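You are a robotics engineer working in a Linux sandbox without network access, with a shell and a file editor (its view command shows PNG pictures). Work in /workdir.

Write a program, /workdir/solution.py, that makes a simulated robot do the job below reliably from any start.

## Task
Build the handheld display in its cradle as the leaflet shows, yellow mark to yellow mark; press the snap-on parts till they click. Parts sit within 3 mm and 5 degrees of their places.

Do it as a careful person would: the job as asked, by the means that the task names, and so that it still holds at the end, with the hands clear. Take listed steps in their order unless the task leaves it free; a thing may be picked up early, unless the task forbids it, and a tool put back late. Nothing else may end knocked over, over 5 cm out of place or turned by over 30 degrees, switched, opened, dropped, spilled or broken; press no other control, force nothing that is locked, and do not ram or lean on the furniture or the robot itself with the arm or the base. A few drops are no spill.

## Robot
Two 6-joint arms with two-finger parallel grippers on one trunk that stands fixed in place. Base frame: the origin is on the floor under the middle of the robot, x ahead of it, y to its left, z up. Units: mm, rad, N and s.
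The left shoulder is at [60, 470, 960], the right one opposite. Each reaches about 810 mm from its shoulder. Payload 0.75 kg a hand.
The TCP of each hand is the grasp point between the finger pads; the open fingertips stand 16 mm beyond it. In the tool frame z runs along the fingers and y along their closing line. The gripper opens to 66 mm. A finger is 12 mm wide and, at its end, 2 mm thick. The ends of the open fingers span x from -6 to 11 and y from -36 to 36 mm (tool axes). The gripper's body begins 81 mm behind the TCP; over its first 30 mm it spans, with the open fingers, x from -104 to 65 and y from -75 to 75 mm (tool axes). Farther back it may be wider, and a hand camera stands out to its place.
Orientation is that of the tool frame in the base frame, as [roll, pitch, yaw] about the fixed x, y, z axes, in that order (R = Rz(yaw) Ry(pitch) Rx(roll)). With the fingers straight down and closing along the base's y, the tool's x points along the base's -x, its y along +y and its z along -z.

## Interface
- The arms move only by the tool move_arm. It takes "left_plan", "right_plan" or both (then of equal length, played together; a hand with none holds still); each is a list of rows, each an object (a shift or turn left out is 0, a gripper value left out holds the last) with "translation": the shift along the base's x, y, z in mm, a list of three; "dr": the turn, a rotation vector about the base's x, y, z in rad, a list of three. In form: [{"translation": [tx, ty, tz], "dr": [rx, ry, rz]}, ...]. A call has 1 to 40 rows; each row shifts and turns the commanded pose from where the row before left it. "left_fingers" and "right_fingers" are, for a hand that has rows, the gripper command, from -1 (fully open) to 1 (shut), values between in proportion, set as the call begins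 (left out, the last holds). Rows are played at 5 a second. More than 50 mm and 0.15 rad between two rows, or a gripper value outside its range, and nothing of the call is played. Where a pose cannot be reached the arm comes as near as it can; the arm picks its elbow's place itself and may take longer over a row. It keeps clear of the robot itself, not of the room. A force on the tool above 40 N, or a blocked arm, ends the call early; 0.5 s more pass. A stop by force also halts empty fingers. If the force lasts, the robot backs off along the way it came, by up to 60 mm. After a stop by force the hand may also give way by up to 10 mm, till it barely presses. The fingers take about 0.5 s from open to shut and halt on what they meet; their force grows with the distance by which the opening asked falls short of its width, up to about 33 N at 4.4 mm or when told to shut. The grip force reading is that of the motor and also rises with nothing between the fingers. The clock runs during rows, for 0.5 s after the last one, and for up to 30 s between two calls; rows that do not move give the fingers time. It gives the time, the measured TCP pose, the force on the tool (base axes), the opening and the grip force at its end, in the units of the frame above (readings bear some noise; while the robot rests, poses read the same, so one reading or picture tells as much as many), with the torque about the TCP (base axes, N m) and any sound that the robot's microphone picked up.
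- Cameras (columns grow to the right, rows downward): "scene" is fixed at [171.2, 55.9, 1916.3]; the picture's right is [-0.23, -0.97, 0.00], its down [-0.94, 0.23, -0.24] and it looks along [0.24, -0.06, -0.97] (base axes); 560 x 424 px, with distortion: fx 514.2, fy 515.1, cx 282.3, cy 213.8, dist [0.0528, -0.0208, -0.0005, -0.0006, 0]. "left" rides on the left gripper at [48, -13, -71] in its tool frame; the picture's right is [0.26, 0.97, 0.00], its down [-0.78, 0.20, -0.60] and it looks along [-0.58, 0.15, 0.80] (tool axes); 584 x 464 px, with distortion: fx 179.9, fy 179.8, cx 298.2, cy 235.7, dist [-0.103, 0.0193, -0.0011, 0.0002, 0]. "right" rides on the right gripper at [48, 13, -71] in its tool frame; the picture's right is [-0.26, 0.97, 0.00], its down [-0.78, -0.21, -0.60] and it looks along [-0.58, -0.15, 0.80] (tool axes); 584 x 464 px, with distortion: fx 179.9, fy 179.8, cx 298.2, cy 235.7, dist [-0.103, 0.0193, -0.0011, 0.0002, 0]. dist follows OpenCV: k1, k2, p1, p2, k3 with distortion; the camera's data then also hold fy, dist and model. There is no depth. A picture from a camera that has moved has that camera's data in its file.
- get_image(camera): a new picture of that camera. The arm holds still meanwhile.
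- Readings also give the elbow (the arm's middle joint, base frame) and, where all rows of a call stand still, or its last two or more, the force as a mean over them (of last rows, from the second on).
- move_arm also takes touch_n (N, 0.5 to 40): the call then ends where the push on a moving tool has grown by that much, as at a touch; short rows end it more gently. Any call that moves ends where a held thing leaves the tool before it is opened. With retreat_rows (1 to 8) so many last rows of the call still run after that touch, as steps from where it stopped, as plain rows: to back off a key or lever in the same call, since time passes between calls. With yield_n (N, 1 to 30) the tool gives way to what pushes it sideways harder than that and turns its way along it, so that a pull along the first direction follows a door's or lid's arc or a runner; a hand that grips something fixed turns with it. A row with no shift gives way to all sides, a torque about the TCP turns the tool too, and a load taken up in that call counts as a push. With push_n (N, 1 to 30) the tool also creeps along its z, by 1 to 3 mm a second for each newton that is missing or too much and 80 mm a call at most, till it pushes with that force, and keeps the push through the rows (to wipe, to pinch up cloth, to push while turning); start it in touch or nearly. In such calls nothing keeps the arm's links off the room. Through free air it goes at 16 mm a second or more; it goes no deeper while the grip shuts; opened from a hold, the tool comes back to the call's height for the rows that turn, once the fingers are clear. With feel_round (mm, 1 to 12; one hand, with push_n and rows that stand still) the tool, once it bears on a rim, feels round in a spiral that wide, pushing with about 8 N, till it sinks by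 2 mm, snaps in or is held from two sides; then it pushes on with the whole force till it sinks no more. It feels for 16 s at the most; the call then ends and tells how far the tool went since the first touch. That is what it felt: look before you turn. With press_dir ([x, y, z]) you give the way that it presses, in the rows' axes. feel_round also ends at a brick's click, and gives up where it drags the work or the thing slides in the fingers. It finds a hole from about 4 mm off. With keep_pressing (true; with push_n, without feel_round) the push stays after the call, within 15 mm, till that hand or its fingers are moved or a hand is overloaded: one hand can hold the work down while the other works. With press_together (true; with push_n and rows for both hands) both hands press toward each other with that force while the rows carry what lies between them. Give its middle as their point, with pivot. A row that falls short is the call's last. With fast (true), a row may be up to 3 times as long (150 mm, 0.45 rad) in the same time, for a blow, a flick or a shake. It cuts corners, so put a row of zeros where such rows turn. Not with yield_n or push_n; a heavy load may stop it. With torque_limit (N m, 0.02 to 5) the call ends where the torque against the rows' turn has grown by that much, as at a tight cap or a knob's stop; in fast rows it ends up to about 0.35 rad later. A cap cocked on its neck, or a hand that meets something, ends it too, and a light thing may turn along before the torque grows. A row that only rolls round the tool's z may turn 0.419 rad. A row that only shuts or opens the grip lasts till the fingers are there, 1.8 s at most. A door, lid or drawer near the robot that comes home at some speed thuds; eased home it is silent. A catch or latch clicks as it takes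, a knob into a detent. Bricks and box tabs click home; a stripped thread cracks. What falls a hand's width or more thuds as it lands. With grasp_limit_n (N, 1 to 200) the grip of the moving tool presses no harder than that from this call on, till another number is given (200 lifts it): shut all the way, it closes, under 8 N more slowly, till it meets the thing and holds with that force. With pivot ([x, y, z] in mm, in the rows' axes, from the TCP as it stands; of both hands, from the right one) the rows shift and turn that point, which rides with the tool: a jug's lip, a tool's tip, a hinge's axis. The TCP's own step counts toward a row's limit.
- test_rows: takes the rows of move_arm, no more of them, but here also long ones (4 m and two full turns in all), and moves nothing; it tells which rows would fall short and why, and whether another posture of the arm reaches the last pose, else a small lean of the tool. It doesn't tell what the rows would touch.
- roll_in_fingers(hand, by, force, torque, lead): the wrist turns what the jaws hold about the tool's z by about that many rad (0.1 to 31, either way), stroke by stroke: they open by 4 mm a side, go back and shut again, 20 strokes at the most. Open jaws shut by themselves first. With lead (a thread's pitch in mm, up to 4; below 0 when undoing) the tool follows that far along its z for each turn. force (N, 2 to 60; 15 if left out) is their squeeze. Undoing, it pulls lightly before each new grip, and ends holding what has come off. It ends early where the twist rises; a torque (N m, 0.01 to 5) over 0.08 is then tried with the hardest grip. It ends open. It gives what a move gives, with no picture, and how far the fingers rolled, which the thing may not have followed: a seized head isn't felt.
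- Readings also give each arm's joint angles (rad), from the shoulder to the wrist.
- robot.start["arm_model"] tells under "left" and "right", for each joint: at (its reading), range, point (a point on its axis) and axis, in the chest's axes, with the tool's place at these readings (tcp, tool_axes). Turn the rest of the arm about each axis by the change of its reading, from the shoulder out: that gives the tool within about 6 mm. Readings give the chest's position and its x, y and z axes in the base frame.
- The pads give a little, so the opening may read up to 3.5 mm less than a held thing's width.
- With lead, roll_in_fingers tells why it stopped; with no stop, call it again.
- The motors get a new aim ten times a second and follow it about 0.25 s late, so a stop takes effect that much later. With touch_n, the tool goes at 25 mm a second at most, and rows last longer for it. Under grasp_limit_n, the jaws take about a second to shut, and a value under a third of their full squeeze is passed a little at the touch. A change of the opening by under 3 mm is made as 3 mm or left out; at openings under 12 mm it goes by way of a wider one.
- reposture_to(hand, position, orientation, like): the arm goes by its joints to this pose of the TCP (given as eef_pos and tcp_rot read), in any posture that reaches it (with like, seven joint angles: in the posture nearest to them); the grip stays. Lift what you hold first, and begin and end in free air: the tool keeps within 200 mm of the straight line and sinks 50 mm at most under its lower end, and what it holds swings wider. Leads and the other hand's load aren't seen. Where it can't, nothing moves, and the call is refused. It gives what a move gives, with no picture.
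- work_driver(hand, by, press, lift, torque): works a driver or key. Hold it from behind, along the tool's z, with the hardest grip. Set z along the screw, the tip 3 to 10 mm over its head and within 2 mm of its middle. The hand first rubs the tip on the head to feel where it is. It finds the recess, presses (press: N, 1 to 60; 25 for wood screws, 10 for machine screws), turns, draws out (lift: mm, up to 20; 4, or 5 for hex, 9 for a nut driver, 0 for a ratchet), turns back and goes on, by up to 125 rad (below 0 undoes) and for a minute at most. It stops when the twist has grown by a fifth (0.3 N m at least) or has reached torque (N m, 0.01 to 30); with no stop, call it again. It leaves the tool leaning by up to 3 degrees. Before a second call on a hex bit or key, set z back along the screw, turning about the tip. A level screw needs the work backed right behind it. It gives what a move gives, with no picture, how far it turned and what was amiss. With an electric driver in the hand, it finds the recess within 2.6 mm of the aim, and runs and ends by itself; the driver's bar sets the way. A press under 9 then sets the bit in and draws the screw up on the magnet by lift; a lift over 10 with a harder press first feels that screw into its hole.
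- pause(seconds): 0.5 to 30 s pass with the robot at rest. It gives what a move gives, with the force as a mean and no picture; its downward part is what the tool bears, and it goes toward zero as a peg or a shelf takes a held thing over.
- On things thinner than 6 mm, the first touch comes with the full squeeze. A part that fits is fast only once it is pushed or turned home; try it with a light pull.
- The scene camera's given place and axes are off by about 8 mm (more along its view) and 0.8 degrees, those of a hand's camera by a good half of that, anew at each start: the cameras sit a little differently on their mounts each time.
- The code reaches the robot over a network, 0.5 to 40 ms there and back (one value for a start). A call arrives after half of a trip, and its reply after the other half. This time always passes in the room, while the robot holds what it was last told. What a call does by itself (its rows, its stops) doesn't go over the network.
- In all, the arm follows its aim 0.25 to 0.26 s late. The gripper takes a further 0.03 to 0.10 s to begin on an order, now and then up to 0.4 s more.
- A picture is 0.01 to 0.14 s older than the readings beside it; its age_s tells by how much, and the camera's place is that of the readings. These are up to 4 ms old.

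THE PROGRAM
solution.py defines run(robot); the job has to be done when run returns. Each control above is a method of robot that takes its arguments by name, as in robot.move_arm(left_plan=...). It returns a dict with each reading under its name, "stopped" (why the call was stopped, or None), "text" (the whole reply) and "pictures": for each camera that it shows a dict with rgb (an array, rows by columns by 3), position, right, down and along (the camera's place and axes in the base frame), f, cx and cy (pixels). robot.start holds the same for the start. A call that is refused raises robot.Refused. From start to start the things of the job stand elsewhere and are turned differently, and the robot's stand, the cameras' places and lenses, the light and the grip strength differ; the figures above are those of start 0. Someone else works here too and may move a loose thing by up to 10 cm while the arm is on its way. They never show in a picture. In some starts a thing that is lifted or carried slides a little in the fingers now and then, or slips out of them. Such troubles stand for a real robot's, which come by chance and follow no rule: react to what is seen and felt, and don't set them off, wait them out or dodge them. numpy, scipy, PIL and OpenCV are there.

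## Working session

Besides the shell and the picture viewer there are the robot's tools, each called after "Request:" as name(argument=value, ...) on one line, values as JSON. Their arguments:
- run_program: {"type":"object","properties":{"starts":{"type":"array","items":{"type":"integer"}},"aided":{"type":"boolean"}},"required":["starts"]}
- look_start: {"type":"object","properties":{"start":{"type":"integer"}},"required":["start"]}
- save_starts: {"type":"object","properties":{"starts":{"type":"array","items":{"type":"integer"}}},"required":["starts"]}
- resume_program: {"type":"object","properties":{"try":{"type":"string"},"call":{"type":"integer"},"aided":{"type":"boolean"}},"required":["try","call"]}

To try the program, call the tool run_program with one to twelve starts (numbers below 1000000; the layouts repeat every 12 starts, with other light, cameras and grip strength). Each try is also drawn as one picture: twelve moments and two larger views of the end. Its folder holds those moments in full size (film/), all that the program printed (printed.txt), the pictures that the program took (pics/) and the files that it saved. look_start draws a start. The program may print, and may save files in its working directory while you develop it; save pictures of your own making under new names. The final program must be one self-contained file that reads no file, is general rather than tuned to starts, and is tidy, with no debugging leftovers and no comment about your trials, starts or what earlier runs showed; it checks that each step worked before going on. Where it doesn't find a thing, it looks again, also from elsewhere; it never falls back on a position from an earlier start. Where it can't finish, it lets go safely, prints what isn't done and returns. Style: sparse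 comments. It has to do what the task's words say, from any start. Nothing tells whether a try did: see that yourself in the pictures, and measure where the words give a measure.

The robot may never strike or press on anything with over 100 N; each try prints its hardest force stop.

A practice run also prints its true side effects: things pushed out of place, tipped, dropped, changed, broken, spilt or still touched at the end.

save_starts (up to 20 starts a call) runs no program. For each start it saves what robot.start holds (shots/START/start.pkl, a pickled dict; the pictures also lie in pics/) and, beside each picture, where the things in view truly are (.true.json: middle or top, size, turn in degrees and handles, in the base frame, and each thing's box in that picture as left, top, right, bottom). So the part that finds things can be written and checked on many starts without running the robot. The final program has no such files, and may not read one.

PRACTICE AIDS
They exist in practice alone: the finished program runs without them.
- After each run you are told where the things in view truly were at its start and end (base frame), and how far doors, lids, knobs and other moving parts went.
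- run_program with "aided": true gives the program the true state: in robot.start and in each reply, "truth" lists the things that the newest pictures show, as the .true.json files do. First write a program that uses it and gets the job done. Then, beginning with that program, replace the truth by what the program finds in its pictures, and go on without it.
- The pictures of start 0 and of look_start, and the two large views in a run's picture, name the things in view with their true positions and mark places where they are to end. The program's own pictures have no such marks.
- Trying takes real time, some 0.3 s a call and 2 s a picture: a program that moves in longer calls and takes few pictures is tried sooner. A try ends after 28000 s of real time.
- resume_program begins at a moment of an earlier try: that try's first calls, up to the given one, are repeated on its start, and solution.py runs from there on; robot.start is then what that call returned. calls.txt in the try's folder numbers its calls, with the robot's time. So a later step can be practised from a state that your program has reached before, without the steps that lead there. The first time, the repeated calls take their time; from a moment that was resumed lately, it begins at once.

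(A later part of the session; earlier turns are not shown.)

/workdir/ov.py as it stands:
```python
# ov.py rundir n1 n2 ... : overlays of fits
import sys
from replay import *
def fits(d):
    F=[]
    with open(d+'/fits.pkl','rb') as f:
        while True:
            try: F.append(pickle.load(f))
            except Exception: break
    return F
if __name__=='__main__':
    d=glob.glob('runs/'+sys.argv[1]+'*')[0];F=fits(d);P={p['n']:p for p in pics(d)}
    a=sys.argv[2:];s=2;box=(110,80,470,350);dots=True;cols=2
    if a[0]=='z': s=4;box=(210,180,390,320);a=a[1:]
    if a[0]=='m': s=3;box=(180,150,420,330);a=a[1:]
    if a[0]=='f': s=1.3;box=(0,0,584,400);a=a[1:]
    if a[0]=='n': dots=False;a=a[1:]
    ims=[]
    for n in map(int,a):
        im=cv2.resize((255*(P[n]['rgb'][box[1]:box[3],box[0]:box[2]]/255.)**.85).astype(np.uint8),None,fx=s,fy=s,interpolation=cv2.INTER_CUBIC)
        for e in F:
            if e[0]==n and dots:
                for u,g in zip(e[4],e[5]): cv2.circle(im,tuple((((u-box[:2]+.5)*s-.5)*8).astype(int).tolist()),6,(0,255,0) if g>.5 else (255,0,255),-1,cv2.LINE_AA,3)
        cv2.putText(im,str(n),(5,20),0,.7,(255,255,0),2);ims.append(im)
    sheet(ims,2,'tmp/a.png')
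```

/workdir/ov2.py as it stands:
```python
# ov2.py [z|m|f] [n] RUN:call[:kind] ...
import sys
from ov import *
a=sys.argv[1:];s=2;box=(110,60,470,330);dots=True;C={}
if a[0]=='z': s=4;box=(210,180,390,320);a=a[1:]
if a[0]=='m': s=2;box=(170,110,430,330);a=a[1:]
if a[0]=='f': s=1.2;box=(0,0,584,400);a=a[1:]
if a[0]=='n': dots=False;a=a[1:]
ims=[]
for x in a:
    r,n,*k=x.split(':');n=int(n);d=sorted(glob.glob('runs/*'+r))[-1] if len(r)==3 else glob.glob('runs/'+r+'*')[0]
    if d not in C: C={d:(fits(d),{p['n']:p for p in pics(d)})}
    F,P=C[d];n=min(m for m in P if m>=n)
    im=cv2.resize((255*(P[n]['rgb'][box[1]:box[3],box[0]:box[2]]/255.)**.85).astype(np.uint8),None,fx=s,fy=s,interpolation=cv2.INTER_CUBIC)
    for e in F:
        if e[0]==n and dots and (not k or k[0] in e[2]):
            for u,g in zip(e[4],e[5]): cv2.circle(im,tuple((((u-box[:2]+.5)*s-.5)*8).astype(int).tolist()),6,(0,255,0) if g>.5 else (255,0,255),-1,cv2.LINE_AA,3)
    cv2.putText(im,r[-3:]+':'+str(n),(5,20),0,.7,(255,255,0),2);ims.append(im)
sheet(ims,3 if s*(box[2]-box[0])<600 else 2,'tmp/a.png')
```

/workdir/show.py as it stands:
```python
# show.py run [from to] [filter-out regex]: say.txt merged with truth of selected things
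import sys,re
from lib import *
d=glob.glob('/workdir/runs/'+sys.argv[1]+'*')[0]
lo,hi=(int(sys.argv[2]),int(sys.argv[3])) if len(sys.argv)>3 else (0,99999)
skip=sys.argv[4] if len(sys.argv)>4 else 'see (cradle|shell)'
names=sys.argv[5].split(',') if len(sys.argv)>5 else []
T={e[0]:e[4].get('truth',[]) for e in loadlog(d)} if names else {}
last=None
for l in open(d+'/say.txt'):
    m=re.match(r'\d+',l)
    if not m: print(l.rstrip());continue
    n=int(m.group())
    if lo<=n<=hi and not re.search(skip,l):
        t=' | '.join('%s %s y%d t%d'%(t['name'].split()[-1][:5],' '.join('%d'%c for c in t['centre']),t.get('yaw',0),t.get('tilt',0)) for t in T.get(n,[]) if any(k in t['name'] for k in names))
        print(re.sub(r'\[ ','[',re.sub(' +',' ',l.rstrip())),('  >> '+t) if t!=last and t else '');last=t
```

View /workdir/tmp/a.png

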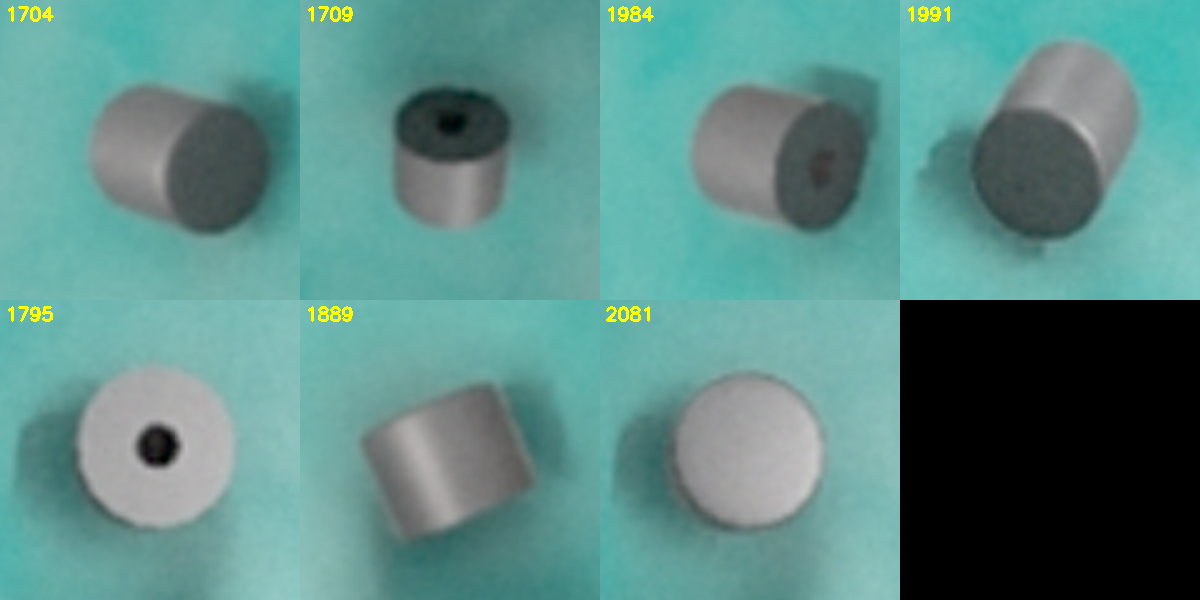

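```bash
cd /workdir && python3 show.py 040_start160 672 880 'see (cradle|shell|board|frame|panel|peg)|nudge|slide|sight \[\]' guide,diffuser | cut -c1-240 | head -70;  python3 show.py 040_start159 1889 1935 'see (cradle|shell|board|frame|panel|peg)|nudge|slide|sight \[\]' guide,diffuser | cut -c1-240
```

```text
673 see light guide OK 0.89 n62 s0 [0.2 -0. -0.3 -0.4 -0.8 1.2]   >> guide 379 -18 826 y-91 t6 | diffu 561 293 757 y-88 t0
676 DROPPED light guide [491.3 16.2 834.3] [492.2 17.1 819.9]   >> guide 496 9 779 y-92 t10 | diffu 561 293 757 y-88 t0
676 TROUBLE harness drop 
683 sight [(0.28, [494.0, 9.0, 774.0], 'light guide'), (0.22, [490.0, 13.0, 782.0], 'light guide'), (0.2, [490.0, 7.0, 778.0], 'light guide')] 
687 sight [(0.34, [490.0, 14.0, 777.0], 'light guide'), (0.32, [488.0, 7.0, 782.0], 'light guide'), (0.32, [488.0, 23.0, 779.0], 'light guide')] 
693 sight [(0.4, [488.0, 9.0, 778.0], 'light guide'), (0.18, [477.0, 3.0, 781.0], 'light guide'), (0.17, [477.0, 3.0, 780.0], 'light guide')] 
698 sight [(0.29, [553.0, 288.0, 756.0], 'light guide'), (0.28, [553.0, 289.0, 757.0], 'light guide'), (0.27, [553.0, 288.0, 756.0], 'light guide')] 
702 sight [(0.55, [555.0, 294.0, 754.0], 'light guide'), (0.25, [555.0, 295.0, 757.0], 'light guide'), (0.22, [641.0, 282.0, 756.0], 'light guide')] 
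702 adopt light guide 0.55 [554.9 294.1 753.7] 93 4 
703 see light guide OK 0.95 n30 s1 [0. -1.4 0.9 25.1 -5.4 -13. ] 
703 light guide left [30. 0. 180. 0.] 
708 see light guide OK 0.79 n25 s2 [-0.5 -2. -0.9 6.9 28.3 8.7]   >> diffu 561 293 757 y-88 t0
711 see light guide NO 0.00 n2 s0 [0. 0. 0. 0. 0. 0.] 
711 TROUBLE the light guide is not where it was 
717 sight [(0.31, [642.0, 281.0, 755.0], 'light guide'), (0.29, [642.0, 282.0, 755.0], 'light guide'), (0.24, [556.0, 295.0, 757.0], 'light guide')]   >> guide 496 9 779 y-92 t10 | diffu 561 293 757 y-88 t0
721 sight [(0.23, [556.0, 295.0, 757.0], 'light guide'), (0.21, [557.0, 295.0, 757.0], 'light guide'), (0.15, [728.0, 146.0, 740.0], 'light guide')]   >> diffu 561 293 757 y-88 t0
726 sight [(0.25, [556.0, 295.0, 757.0], 'light guide'), (0.23, [643.0, 282.0, 756.0], 'light guide'), (0.22, [556.0, 295.0, 756.0], 'light guide')]   >> guide 496 9 779 y-92 t10 | diffu 561 293 757 y-88 t0
732 sight [(0.26, [556.0, 294.0, 757.0], 'light guide'), (0.25, [727.0, 178.0, 757.0], 'light guide'), (0.24, [556.0, 294.0, 757.0], 'light guide')] 
737 sight [(0.31, [553.0, 288.0, 756.0], 'light guide'), (0.24, [553.0, 289.0, 757.0], 'light guide'), (0.23, [553.0, 287.0, 757.0], 'light guide')] 
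742 sight [(0.44, [553.0, 292.0, 757.0], 'light guide'), (0.41, [553.0, 291.0, 758.0], 'light guide'), (0.41, [553.0, 291.0, 758.0], 'light guide')]   >> diffu 561 293 757 y-88 t0
746 sight [(0.25, [556.0, 294.0, 757.0], 'light guide'), (0.23, [556.0, 294.0, 757.0], 'light guide'), (0.22, [728.0, 166.0, 740.0], 'light guide')]   >> guide 496 9 779 y-92 t10 | diffu 561 293 757 y-88 t0
752 sight [(0.37, [554.0, 294.0, 755.0], 'light guide'), (0.27, [554.0, 294.0, 757.0], 'light guide'), (0.12, [633.0, 304.0, 757.0], 'light guide')]   >> diffu 561 293 757 y-88 t0
762 sight [(0.26, [555.0, 295.0, 757.0], 'light guide'), (0.24, [555.0, 297.0, 757.0], 'light guide'), (0.15, [720.0, 145.0, 741.0], 'light guide')]   >> guide 496 9 779 y-92 t10 | diffu 561 293 757 y-88 t0
767 sight [(0.5, [491.0, 12.0, 779.0], 'light guide'), (0.5, [488.0, 12.0, 779.0], 'light guide'), (0.43, [493.0, 9.0, 774.0], 'light guide')] 
771 sight [(0.28, [494.0, 9.0, 774.0], 'light guide'), (0.23, [488.0, 23.0, 780.0], 'light guide'), (0.23, [489.0, 23.0, 779.0], 'light guide')] 
782 sight [(0.17, [551.0, 294.0, 757.0], 'light guide'), (0.15, [550.0, 294.0, 757.0], 'light guide'), (0.14, [549.0, 294.0, 758.0], 'light guide')]   >> diffu 561 293 757 y-88 t0
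787 sight [(0.18, [490.0, 2.0, 779.0], 'light guide'), (0.13, [712.0, -79.0, 757.0], 'light guide'), (0.09, [726.0, -79.0, 737.0], 'light guide')]   >> guide 496 9 779 y-92 t10 | diffu 561 293 757 y-88 t0
792 sight [(0.5, [489.0, 11.0, 783.0], 'light guide'), (0.48, [490.0, 11.0, 776.0], 'light guide'), (0.45, [488.0, 10.0, 783.0], 'light guide')] 
792 adopt light guide 0.5 [489.4 10.9 783.3] 82 18 
797 see light guide OK 0.44 n101 s3 [0.1 0.9 1.3 56.4 44.6 -30.6] 
797 retrieve light guide left 11.8 58.0 (3, -2.5) 14 270.0 38.0 False 5.5 
803 see light guide OK 0.49 n102 s17 [0.1 0.5 0.9 -2.2 51.4 65.7] 
806 see light guide NO 0.31 n92 s0 [-0.5 1. 1. 6.3 7.4 -49.3] 
806 TROUBLE the light guide is not where it was 
813 sight [(0.28, [494.0, 9.0, 774.0], 'light guide'), (0.2, [490.0, 13.0, 782.0], 'light guide'), (0.19, [490.0, 10.0, 778.0], 'light guide')] 
817 sight [(0.29, [489.0, 9.0, 783.0], 'light guide'), (0.29, [489.0, 22.0, 780.0], 'light guide'), (0.28, [489.0, 14.0, 780.0], 'light guide')] 
823 sight [(0.34, [489.0, 7.0, 779.0], 'light guide'), (0.18, [476.0, 3.0, 780.0], 'light guide'), (0.12, [467.0, 5.0, 757.0], 'light guide')] 
828 sight [(0.47, [490.0, 10.0, 778.0], 'light guide'), (0.47, [490.0, 11.0, 780.0], 'light guide'), (0.45, [490.0, 10.0, 778.0], 'light guide')] 
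832 sight [(0.3, [555.0, 294.0, 755.0], 'light guide'), (0.28, [642.0, 281.0, 755.0], 'light guide'), (0.25, [556.0, 294.0, 757.0], 'light guide')] 
838 sight [(0.4, [554.0, 293.0, 757.0], 'light guide'), (0.4, [553.0, 293.0, 756.0], 'light guide'), (0.39, [554.0, 293.0, 756.0], 'light guide')] 
843 sight [(0.29, [554.0, 294.0, 756.0], 'light guide'), (0.27, [555.0, 294.0, 757.0], 'light guide'), (0.25, [554.0, 295.0, 757.0], 'light guide')] 
853 sight [(0.26, [555.0, 295.0, 757.0], 'light guide'), (0.23, [553.0, 296.0, 757.0], 'light guide'), (0.15, [719.0, 146.0, 742.0], 'light guide')] 
858 sight [(0.28, [719.0, 161.0, 757.0], 'light guide'), (0.28, [494.0, 9.0, 774.0], 'light guide'), (0.27, [554.0, 293.0, 757.0], 'light guide')] 
868 sight [(0.15, [551.0, 293.0, 757.0], 'light guide'), (0.13, [550.0, 294.0, 757.0], 'light guide')] 
868 adopt light guide 0.3 [555.4 294.1 755.5] 92 4 
872 see light guide OK 0.89 n33 s4 [-0.6 0.9 -2.5 -47.4 -7.9 11.5] 
872 light guide left [30. 0. 180. 0.] 
877 see light guide OK 0.78 n28 s4 [-0.9 -0.6 0.1 18.8 -8.8 21.1] 
880 see light guide OK 0.81 n26 s1 [0.2 0. 0.2 -0.5 -2.6 -9.4] 
1889 see knob NO 0.28 n128 s0 [1. 2. -0.1 -1. -0.4 0. ]   >> guide 501 11 776 y-90 t0 | diffu 501 11 778 y-90 t180
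1889 compare knob flipped knob 1.15 
1889 knob left [30. 0. 270. 30.] 
1895 see cover OK 0.65 n265 s1 [-0.3 0. -0.1 -0.2 -0.4 0.8] 
1895 see knob NO 0.28 n141 s0 [-0. -1. -0.6 0. -0.6 -0. ] 
1895 TROUBLE the knob is not where it was 
1902 see cover OK 0.79 n317 s1 [0.3 -0. 0.1 -0. -1.1 -0.8] 
1902 sight [(0.24, [380.0, -15.0, 740.0], 'knob'), (0.22, [379.0, -15.0, 740.0], 'knob'), (0.21, [379.0, -14.0, 740.0], 'knob')] 
1906 see cover OK 0.76 n151 s2 [0.1 0.2 0.2 4.1 -1.4 -1.6] 
1906 sight [(0.17, [380.0, -17.0, 740.0], 'tipped knob'), (0.16, [380.0, -17.0, 746.0], 'knob'), (0.16, [380.0, -17.0, 740.0], 'tipped knob')] 
1912 see cover OK 0.72 n177 s2 [-0.2 0.3 0.1 2. -0.6 1.4] 
1912 sight [(0.27, [381.0, -16.0, 740.0], 'tipped knob'), (0.25, [380.0, -16.0, 740.0], 'tipped knob'), (0.17, [383.0, -14.0, 740.0], 'tipped knob')] 
1917 see cover OK 0.62 n163 s5 [0.3 0. 0.3 -0. 1.8 5.3] 
1917 sight [(0.23, [381.0, -15.0, 740.0], 'knob'), (0.22, [379.0, -15.0, 740.0], 'knob'), (0.22, [378.0, -15.0, 740.0], 'knob')] 
1921 see cover OK 0.76 n189 s1 [0.2 0.1 -0.1 -0.2 -2.2 -1.1] 
1921 sight [(0.26, [380.0, -17.0, 740.0], 'tipped knob'), (0.19, [380.0, -16.0, 746.0], 'knob'), (0.14, [383.0, -21.0, 740.0], 'tipped knob')] 
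1927 sight [(0.15, [594.0, -223.0, 740.0], 'knob'), (0.12, [592.0, -222.0, 746.0], 'knob'), (0.09, [593.0, -258.0, 746.0], 'knob')] 
1932 sight [(0.14, [598.0, -320.0, 740.0], 'knob'), (0.13, [598.0, -325.0, 740.0], 'knob'), (0.13, [595.0, -311.0, 746.0], 'knob')] 
```

```bash
cd /workdir && python3 show.py 040_start159 596 1060 'see (cradle|shell|board|frame|panel|peg)|nudge|slide|sight' guide,diffuser,bezel | cut -c1-240 | head -80; python3 ov2.py m n 160:682 160:686 160:690 160:792 159:605 159:657 159:703 159:784 159:848
```

```text
599 DROPPED light guide [537.6 320.7 846.4] [466.6 106.7 848. ]   >> guide 529 307 753 y-121 t16 | diffu 541 313 753 y-115 t164 | bezel 582 301 756 y-110 t0
599 TROUBLE harness drop 
657 adopt light guide 0.33 [526.1 310.7 751.2] 60 18 
661 see light guide OK 0.48 n82 s1 [-0.3 -0.8 -1.1 -3.2 -22.8 -14.4] 
661 retrieve light guide left 7.9 58.0 (3, -2.5) 14 270.0 32.0 False 5.5 
666 see light guide OK 0.46 n78 s0 [-0.2 -0.1 -0.2 2.9 -3.1 -4.4] 
669 see light guide OK 0.47 n70 s1 [0.1 0. -0.4 -3.8 -1.3 1.8] 
677 gripped 48.6 4.4 [-8.1 4. 8. ]   >> guide 530 300 747 y-111 t0 | diffu 539 308 755 y-111 t163 | bezel 584 301 756 y-111 t1
677 TROUBLE the light guide is not in the fingers 
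703 adopt light guide 0.57 [529.9 302.4 750.4] 68 20   >> guide 530 300 747 y-111 t0 | diffu 539 309 749 y-113 t180 | bezel 584 301 756 y-111 t0
708 see light guide NO 0.37 n81 s0 [9.7 -1.6 0.8 4. 9.3 -116. ] 
708 retrieve light guide left 51.2 40.0 (3, -2.5) 14 180.0 32.0 False -13.8 
713 see light guide OK 0.62 n98 s35 [10.6 -3.2 4.6 77.6 94.3 3. ] 
716 see light guide OK 0.52 n88 s10 [-1.3 -0.1 0.9 30.6 -3.9 -5.6] 
719 TROUBLE the fingers do not get down beside the light guide 
753 adopt light guide 0.47 [535.3 311. 753.3] 64 20 
757 see light guide OK 0.53 n61 s3 [0.5 -0.1 0.4 41.1 24.1 10.9] 
757 retrieve light guide left 17.2 58.0 (3, -2.5) 14 270.0 12.0 False 3.9 
762 see light guide OK 0.58 n57 s18 [-0.2 2. 0.7 -33.7 -33.5 1.6] 
765 see light guide OK 0.53 n86 s30 [-0.2 -2.3 0.4 -29.2 24.2 17.2] 
774 gripped 0.0 0.8 [-3.6 0.9 3.9]   >> guide 525 289 747 y-113 t0 | diffu 529 286 749 y-115 t180 | bezel 584 301 756 y-111 t0
774 TROUBLE the light guide is not in the fingers 
784 adopt light guide 0.68 [524.8 290.2 755.3] 67 11   >> guide 525 289 747 y-113 t0 | diffu 528 286 749 y-115 t180 | bezel 584 301 756 y-111 t0
785 see light guide OK 0.81 n94 s4 [1.1 -0.5 2.9 -67.9 -38.4 21.4] 
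785 light guide left [30. 0. 180. 0.] 
790 see light guide OK 0.78 n94 s6 [0.5 1.5 -0.2 -21. 7.1 -16.7] 
793 see light guide OK 0.61 n77 s19 [0.9 0.1 0.5 -6.1 -3.9 -26.2] 
802 gripped 0.0 18.4 [-2.2 -0.2 1.6]   >> guide 525 289 747 y-113 t0 | diffu 528 286 749 y-114 t180 | bezel 578 305 757 y-109 t6
802 TROUBLE the light guide is not in the fingers 
811 adopt light guide 0.61 [523.8 290.7 755.9] 67 11 
812 see light guide OK 0.70 n92 s2 [0.6 1.4 1.7 -31.5 -36.2 9.4] 
812 retrieve light guide left 9.1 40.0 (np.float64(-13.05), -2.5) 14 180.0 32.0 False 5.5 
817 see light guide OK 0.69 n92 s35 [-1.4 -3.7 -0.3 2.1 -11.1 -5.7] 
820 see light guide OK 0.40 n98 s104 [-3.4 2.1 -2.2 -7.9 14.2 101.9] 
828 gripped 39.9 4.6 [-3. 0.4 4.2]   >> guide 528 288 748 y-111 t0 | diffu 528 286 750 y-115 t180 | bezel 578 305 757 y-109 t6
829 put down [529.5 413.1 767.9] [-0.2 -0.5 -0.9]   >> guide 528 288 819 y-111 t0 | diffu 529 286 821 y-115 t180 | bezel 568 306 756 y-109 t8
848 adopt light guide 0.62 [532.2 421.7 760.6] 70 7   >> guide 535 420 758 y-108 t0 | diffu 536 419 760 y-113 t180 | bezel 568 306 756 y-109 t8
849 see light guide OK 0.81 n94 s2 [0.2 -1.5 2.3 -20.4 -10.8 2.5] 
849 light guide left [30. 0. 180. 0.] 
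854 see light guide OK 0.80 n94 s5 [-1.1 0.1 -0.2 -29.2 -1.4 -13.4] 
857 see light guide OK 0.79 n78 s24 [0.9 -0.1 -1.1 -13.4 6.4 -30.8] 
865 gripped 39.6 8.2 [-6.9 0.1 2.2]   >> guide 536 420 759 y-109 t0 | diffu 536 418 761 y-111 t180 | bezel 568 306 756 y-109 t8
870 see light guide OK 0.87 n63 s42 [1. -0.3 -3.5 -49.9 -81.1 -8. ]   >> guide 380 -16 822 y-89 t10 | diffu 381 -17 824 y-90 t170 | bezel 568 306 756 y-109 t8
873 see light guide OK 0.69 n62 s4 [-0.3 -0.2 0.5 -5.8 9.5 1.6]   >> guide 499 12 814 y-89 t9 | diffu 499 10 816 y-91 t171 | bezel 568 306 756 y-109 t8
875 see light guide NO 0.55 n61 s0 [0.2 -0.1 1.3 7.5 -6.1 1.2]   >> guide 501 11 796 y-89 t8 | diffu 501 10 798 y-91 t172 | bezel 568 306 756 y-109 t8
875 hover [-1. -0.6 22. -86.8 56.2 -1.9] 
885 down [1.1 0.7 2.8 -91.8 56. -7.5]   >> guide 502 9 779 y-90 t5 | diffu 502 8 781 y-90 t175 | bezel 568 306 756 y-109 t8
896 touch [0.5 1.9 1.4]   >> guide 501 9 776 y-90 t0 | diffu 501 8 778 y-90 t180 | bezel 568 306 756 y-109 t8
897 height -1 1.299250389066417 [8.4 -4. 7.5] 
898 rubbed [7.2 7. 1.9] [-11. 10.2 5.6]   >> guide 501 9 776 y-90 t0 | diffu 502 8 778 y-90 t180 | bezel 568 306 756 y-109 t8
913 touch [0.8 1.5 1.5]   >> guide 499 9 776 y-90 t0 | diffu 500 9 778 y-90 t180 | bezel 568 306 756 y-109 t8
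914 height -1 1.4056363245870624 [8.2 -6. 7. ]   >> guide 499 9 776 y-90 t0 | diffu 500 8 778 y-90 t180 | bezel 568 306 756 y-109 t8
915 rubbed [6.1 9.2 1.9] [-13.3 10. 4.9]   >> guide 501 9 776 y-90 t0 | diffu 502 8 778 y-90 t180 | bezel 568 306 756 y-109 t8
925 touch [0.4 0.9 1.9] 
926 height -1 1.891739598107888 [-9.7 8.4 5.8] 
927 rubbed [9.5 8.8 2. ] [-11.8 10.4 7.1] 
932 see light guide OK 0.93 n18 s1 [-0. -0.5 0.2 -0. -0.1 -0.5]   >> guide 501 9 776 y-90 t0 | diffu 500 9 778 y-90 t180 | bezel 568 306 756 y-109 t8
932 left True [-0. -0.4 0.1 0. -0. -0.5] 
932 TROUBLE the light guide does not sit right 
932 light guide left [30. 0. 0. 0.] 
935 see light guide OK 0.93 n18 s0 [-0. -0.1 0.2 -0.1 0.1 1.8] 
937 see light guide OK 0.90 n18 s0 [-0. -0. 0.3 -0.2 0.1 3.8] 
951 gripped 39.6 7.8 [-5.1 4.6 2.5]   >> guide 501 9 776 y-89 t0 | diffu 501 9 778 y-89 t180 | bezel 568 306 756 y-109 t8
956 see light guide OK 0.92 n60 s0 [0.1 -0.2 0.2 -6.2 -4.7 -2.8]   >> guide 378 -15 824 y-90 t6 | diffu 378 -15 826 y-90 t174 | bezel 568 306 756 y-109 t8
959 see light guide OK 0.76 n59 s0 [0. -0. -0. 1.6 3.2 -0.5]   >> guide 499 11 817 y-90 t6 | diffu 500 11 819 y-90 t174 | bezel 568 306 756 y-109 t8
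961 see light guide NO 0.48 n60 s0 [-0.1 -0. -0.4 1.8 2.7 -0.4]   >> guide 500 11 797 y-90 t6 | diffu 500 11 799 y-90 t174 | bezel 568 306 756 y-109 t8
961 hover [-1.6 -0.4 21.9 -84.2 64. -3. ] 
972 down [0.4 0.9 1.5 -88.1 53.9 0.2]   >> guide 501 9 777 y-90 t4 | diffu 501 9 779 y-90 t176 | bezel 568 306 756 y-109 t8
984 touch [1.6 1.4 0.9]   >> guide 501 9 776 y-90 t0 | diffu 502 8 778 y-90 t180 | bezel 568 306 756 y-109 t8
985 height -1 0.8769137699715444 [2.8 -2.8 7.8] 
1010 touch [1.8 2.2 0.7]   >> guide 501 9 776 y-90 t1 | diffu 502 9 778 y-90 t179 | bezel 568 306 756 y-109 t8
1011 height 1 0.6842264884069493 [10.1 -7.4 7.5] 
1016 see light guide OK 0.92 n18 s1 [-0. -0.3 0.1 -0. -0. 1.3]   >> guide 500 10 776 y-90 t0 | diffu 500 10 778 y-90 t180 | bezel 568 306 756 y-109 t8
1016 left True [-0. -0.2 0. 0. -0. 0.5] 
1016 RESULT ok 9 light guide [('ght guide', [500.0, 10.0, 776.0], -90.0, 0)] 
1016 CHECKPOINT 10 
1016 diffuser left [33. 0. 180. 0.] 
1020 see diffuser NO 0.31 n95 s0 [12.1 10.6 0.1 0.2 0.1 -13.4] 
1020 TROUBLE the diffuser is not where it was 
1054 adopt diffuser 0.6 [498.3 11.7 777.6] -90 0 
```

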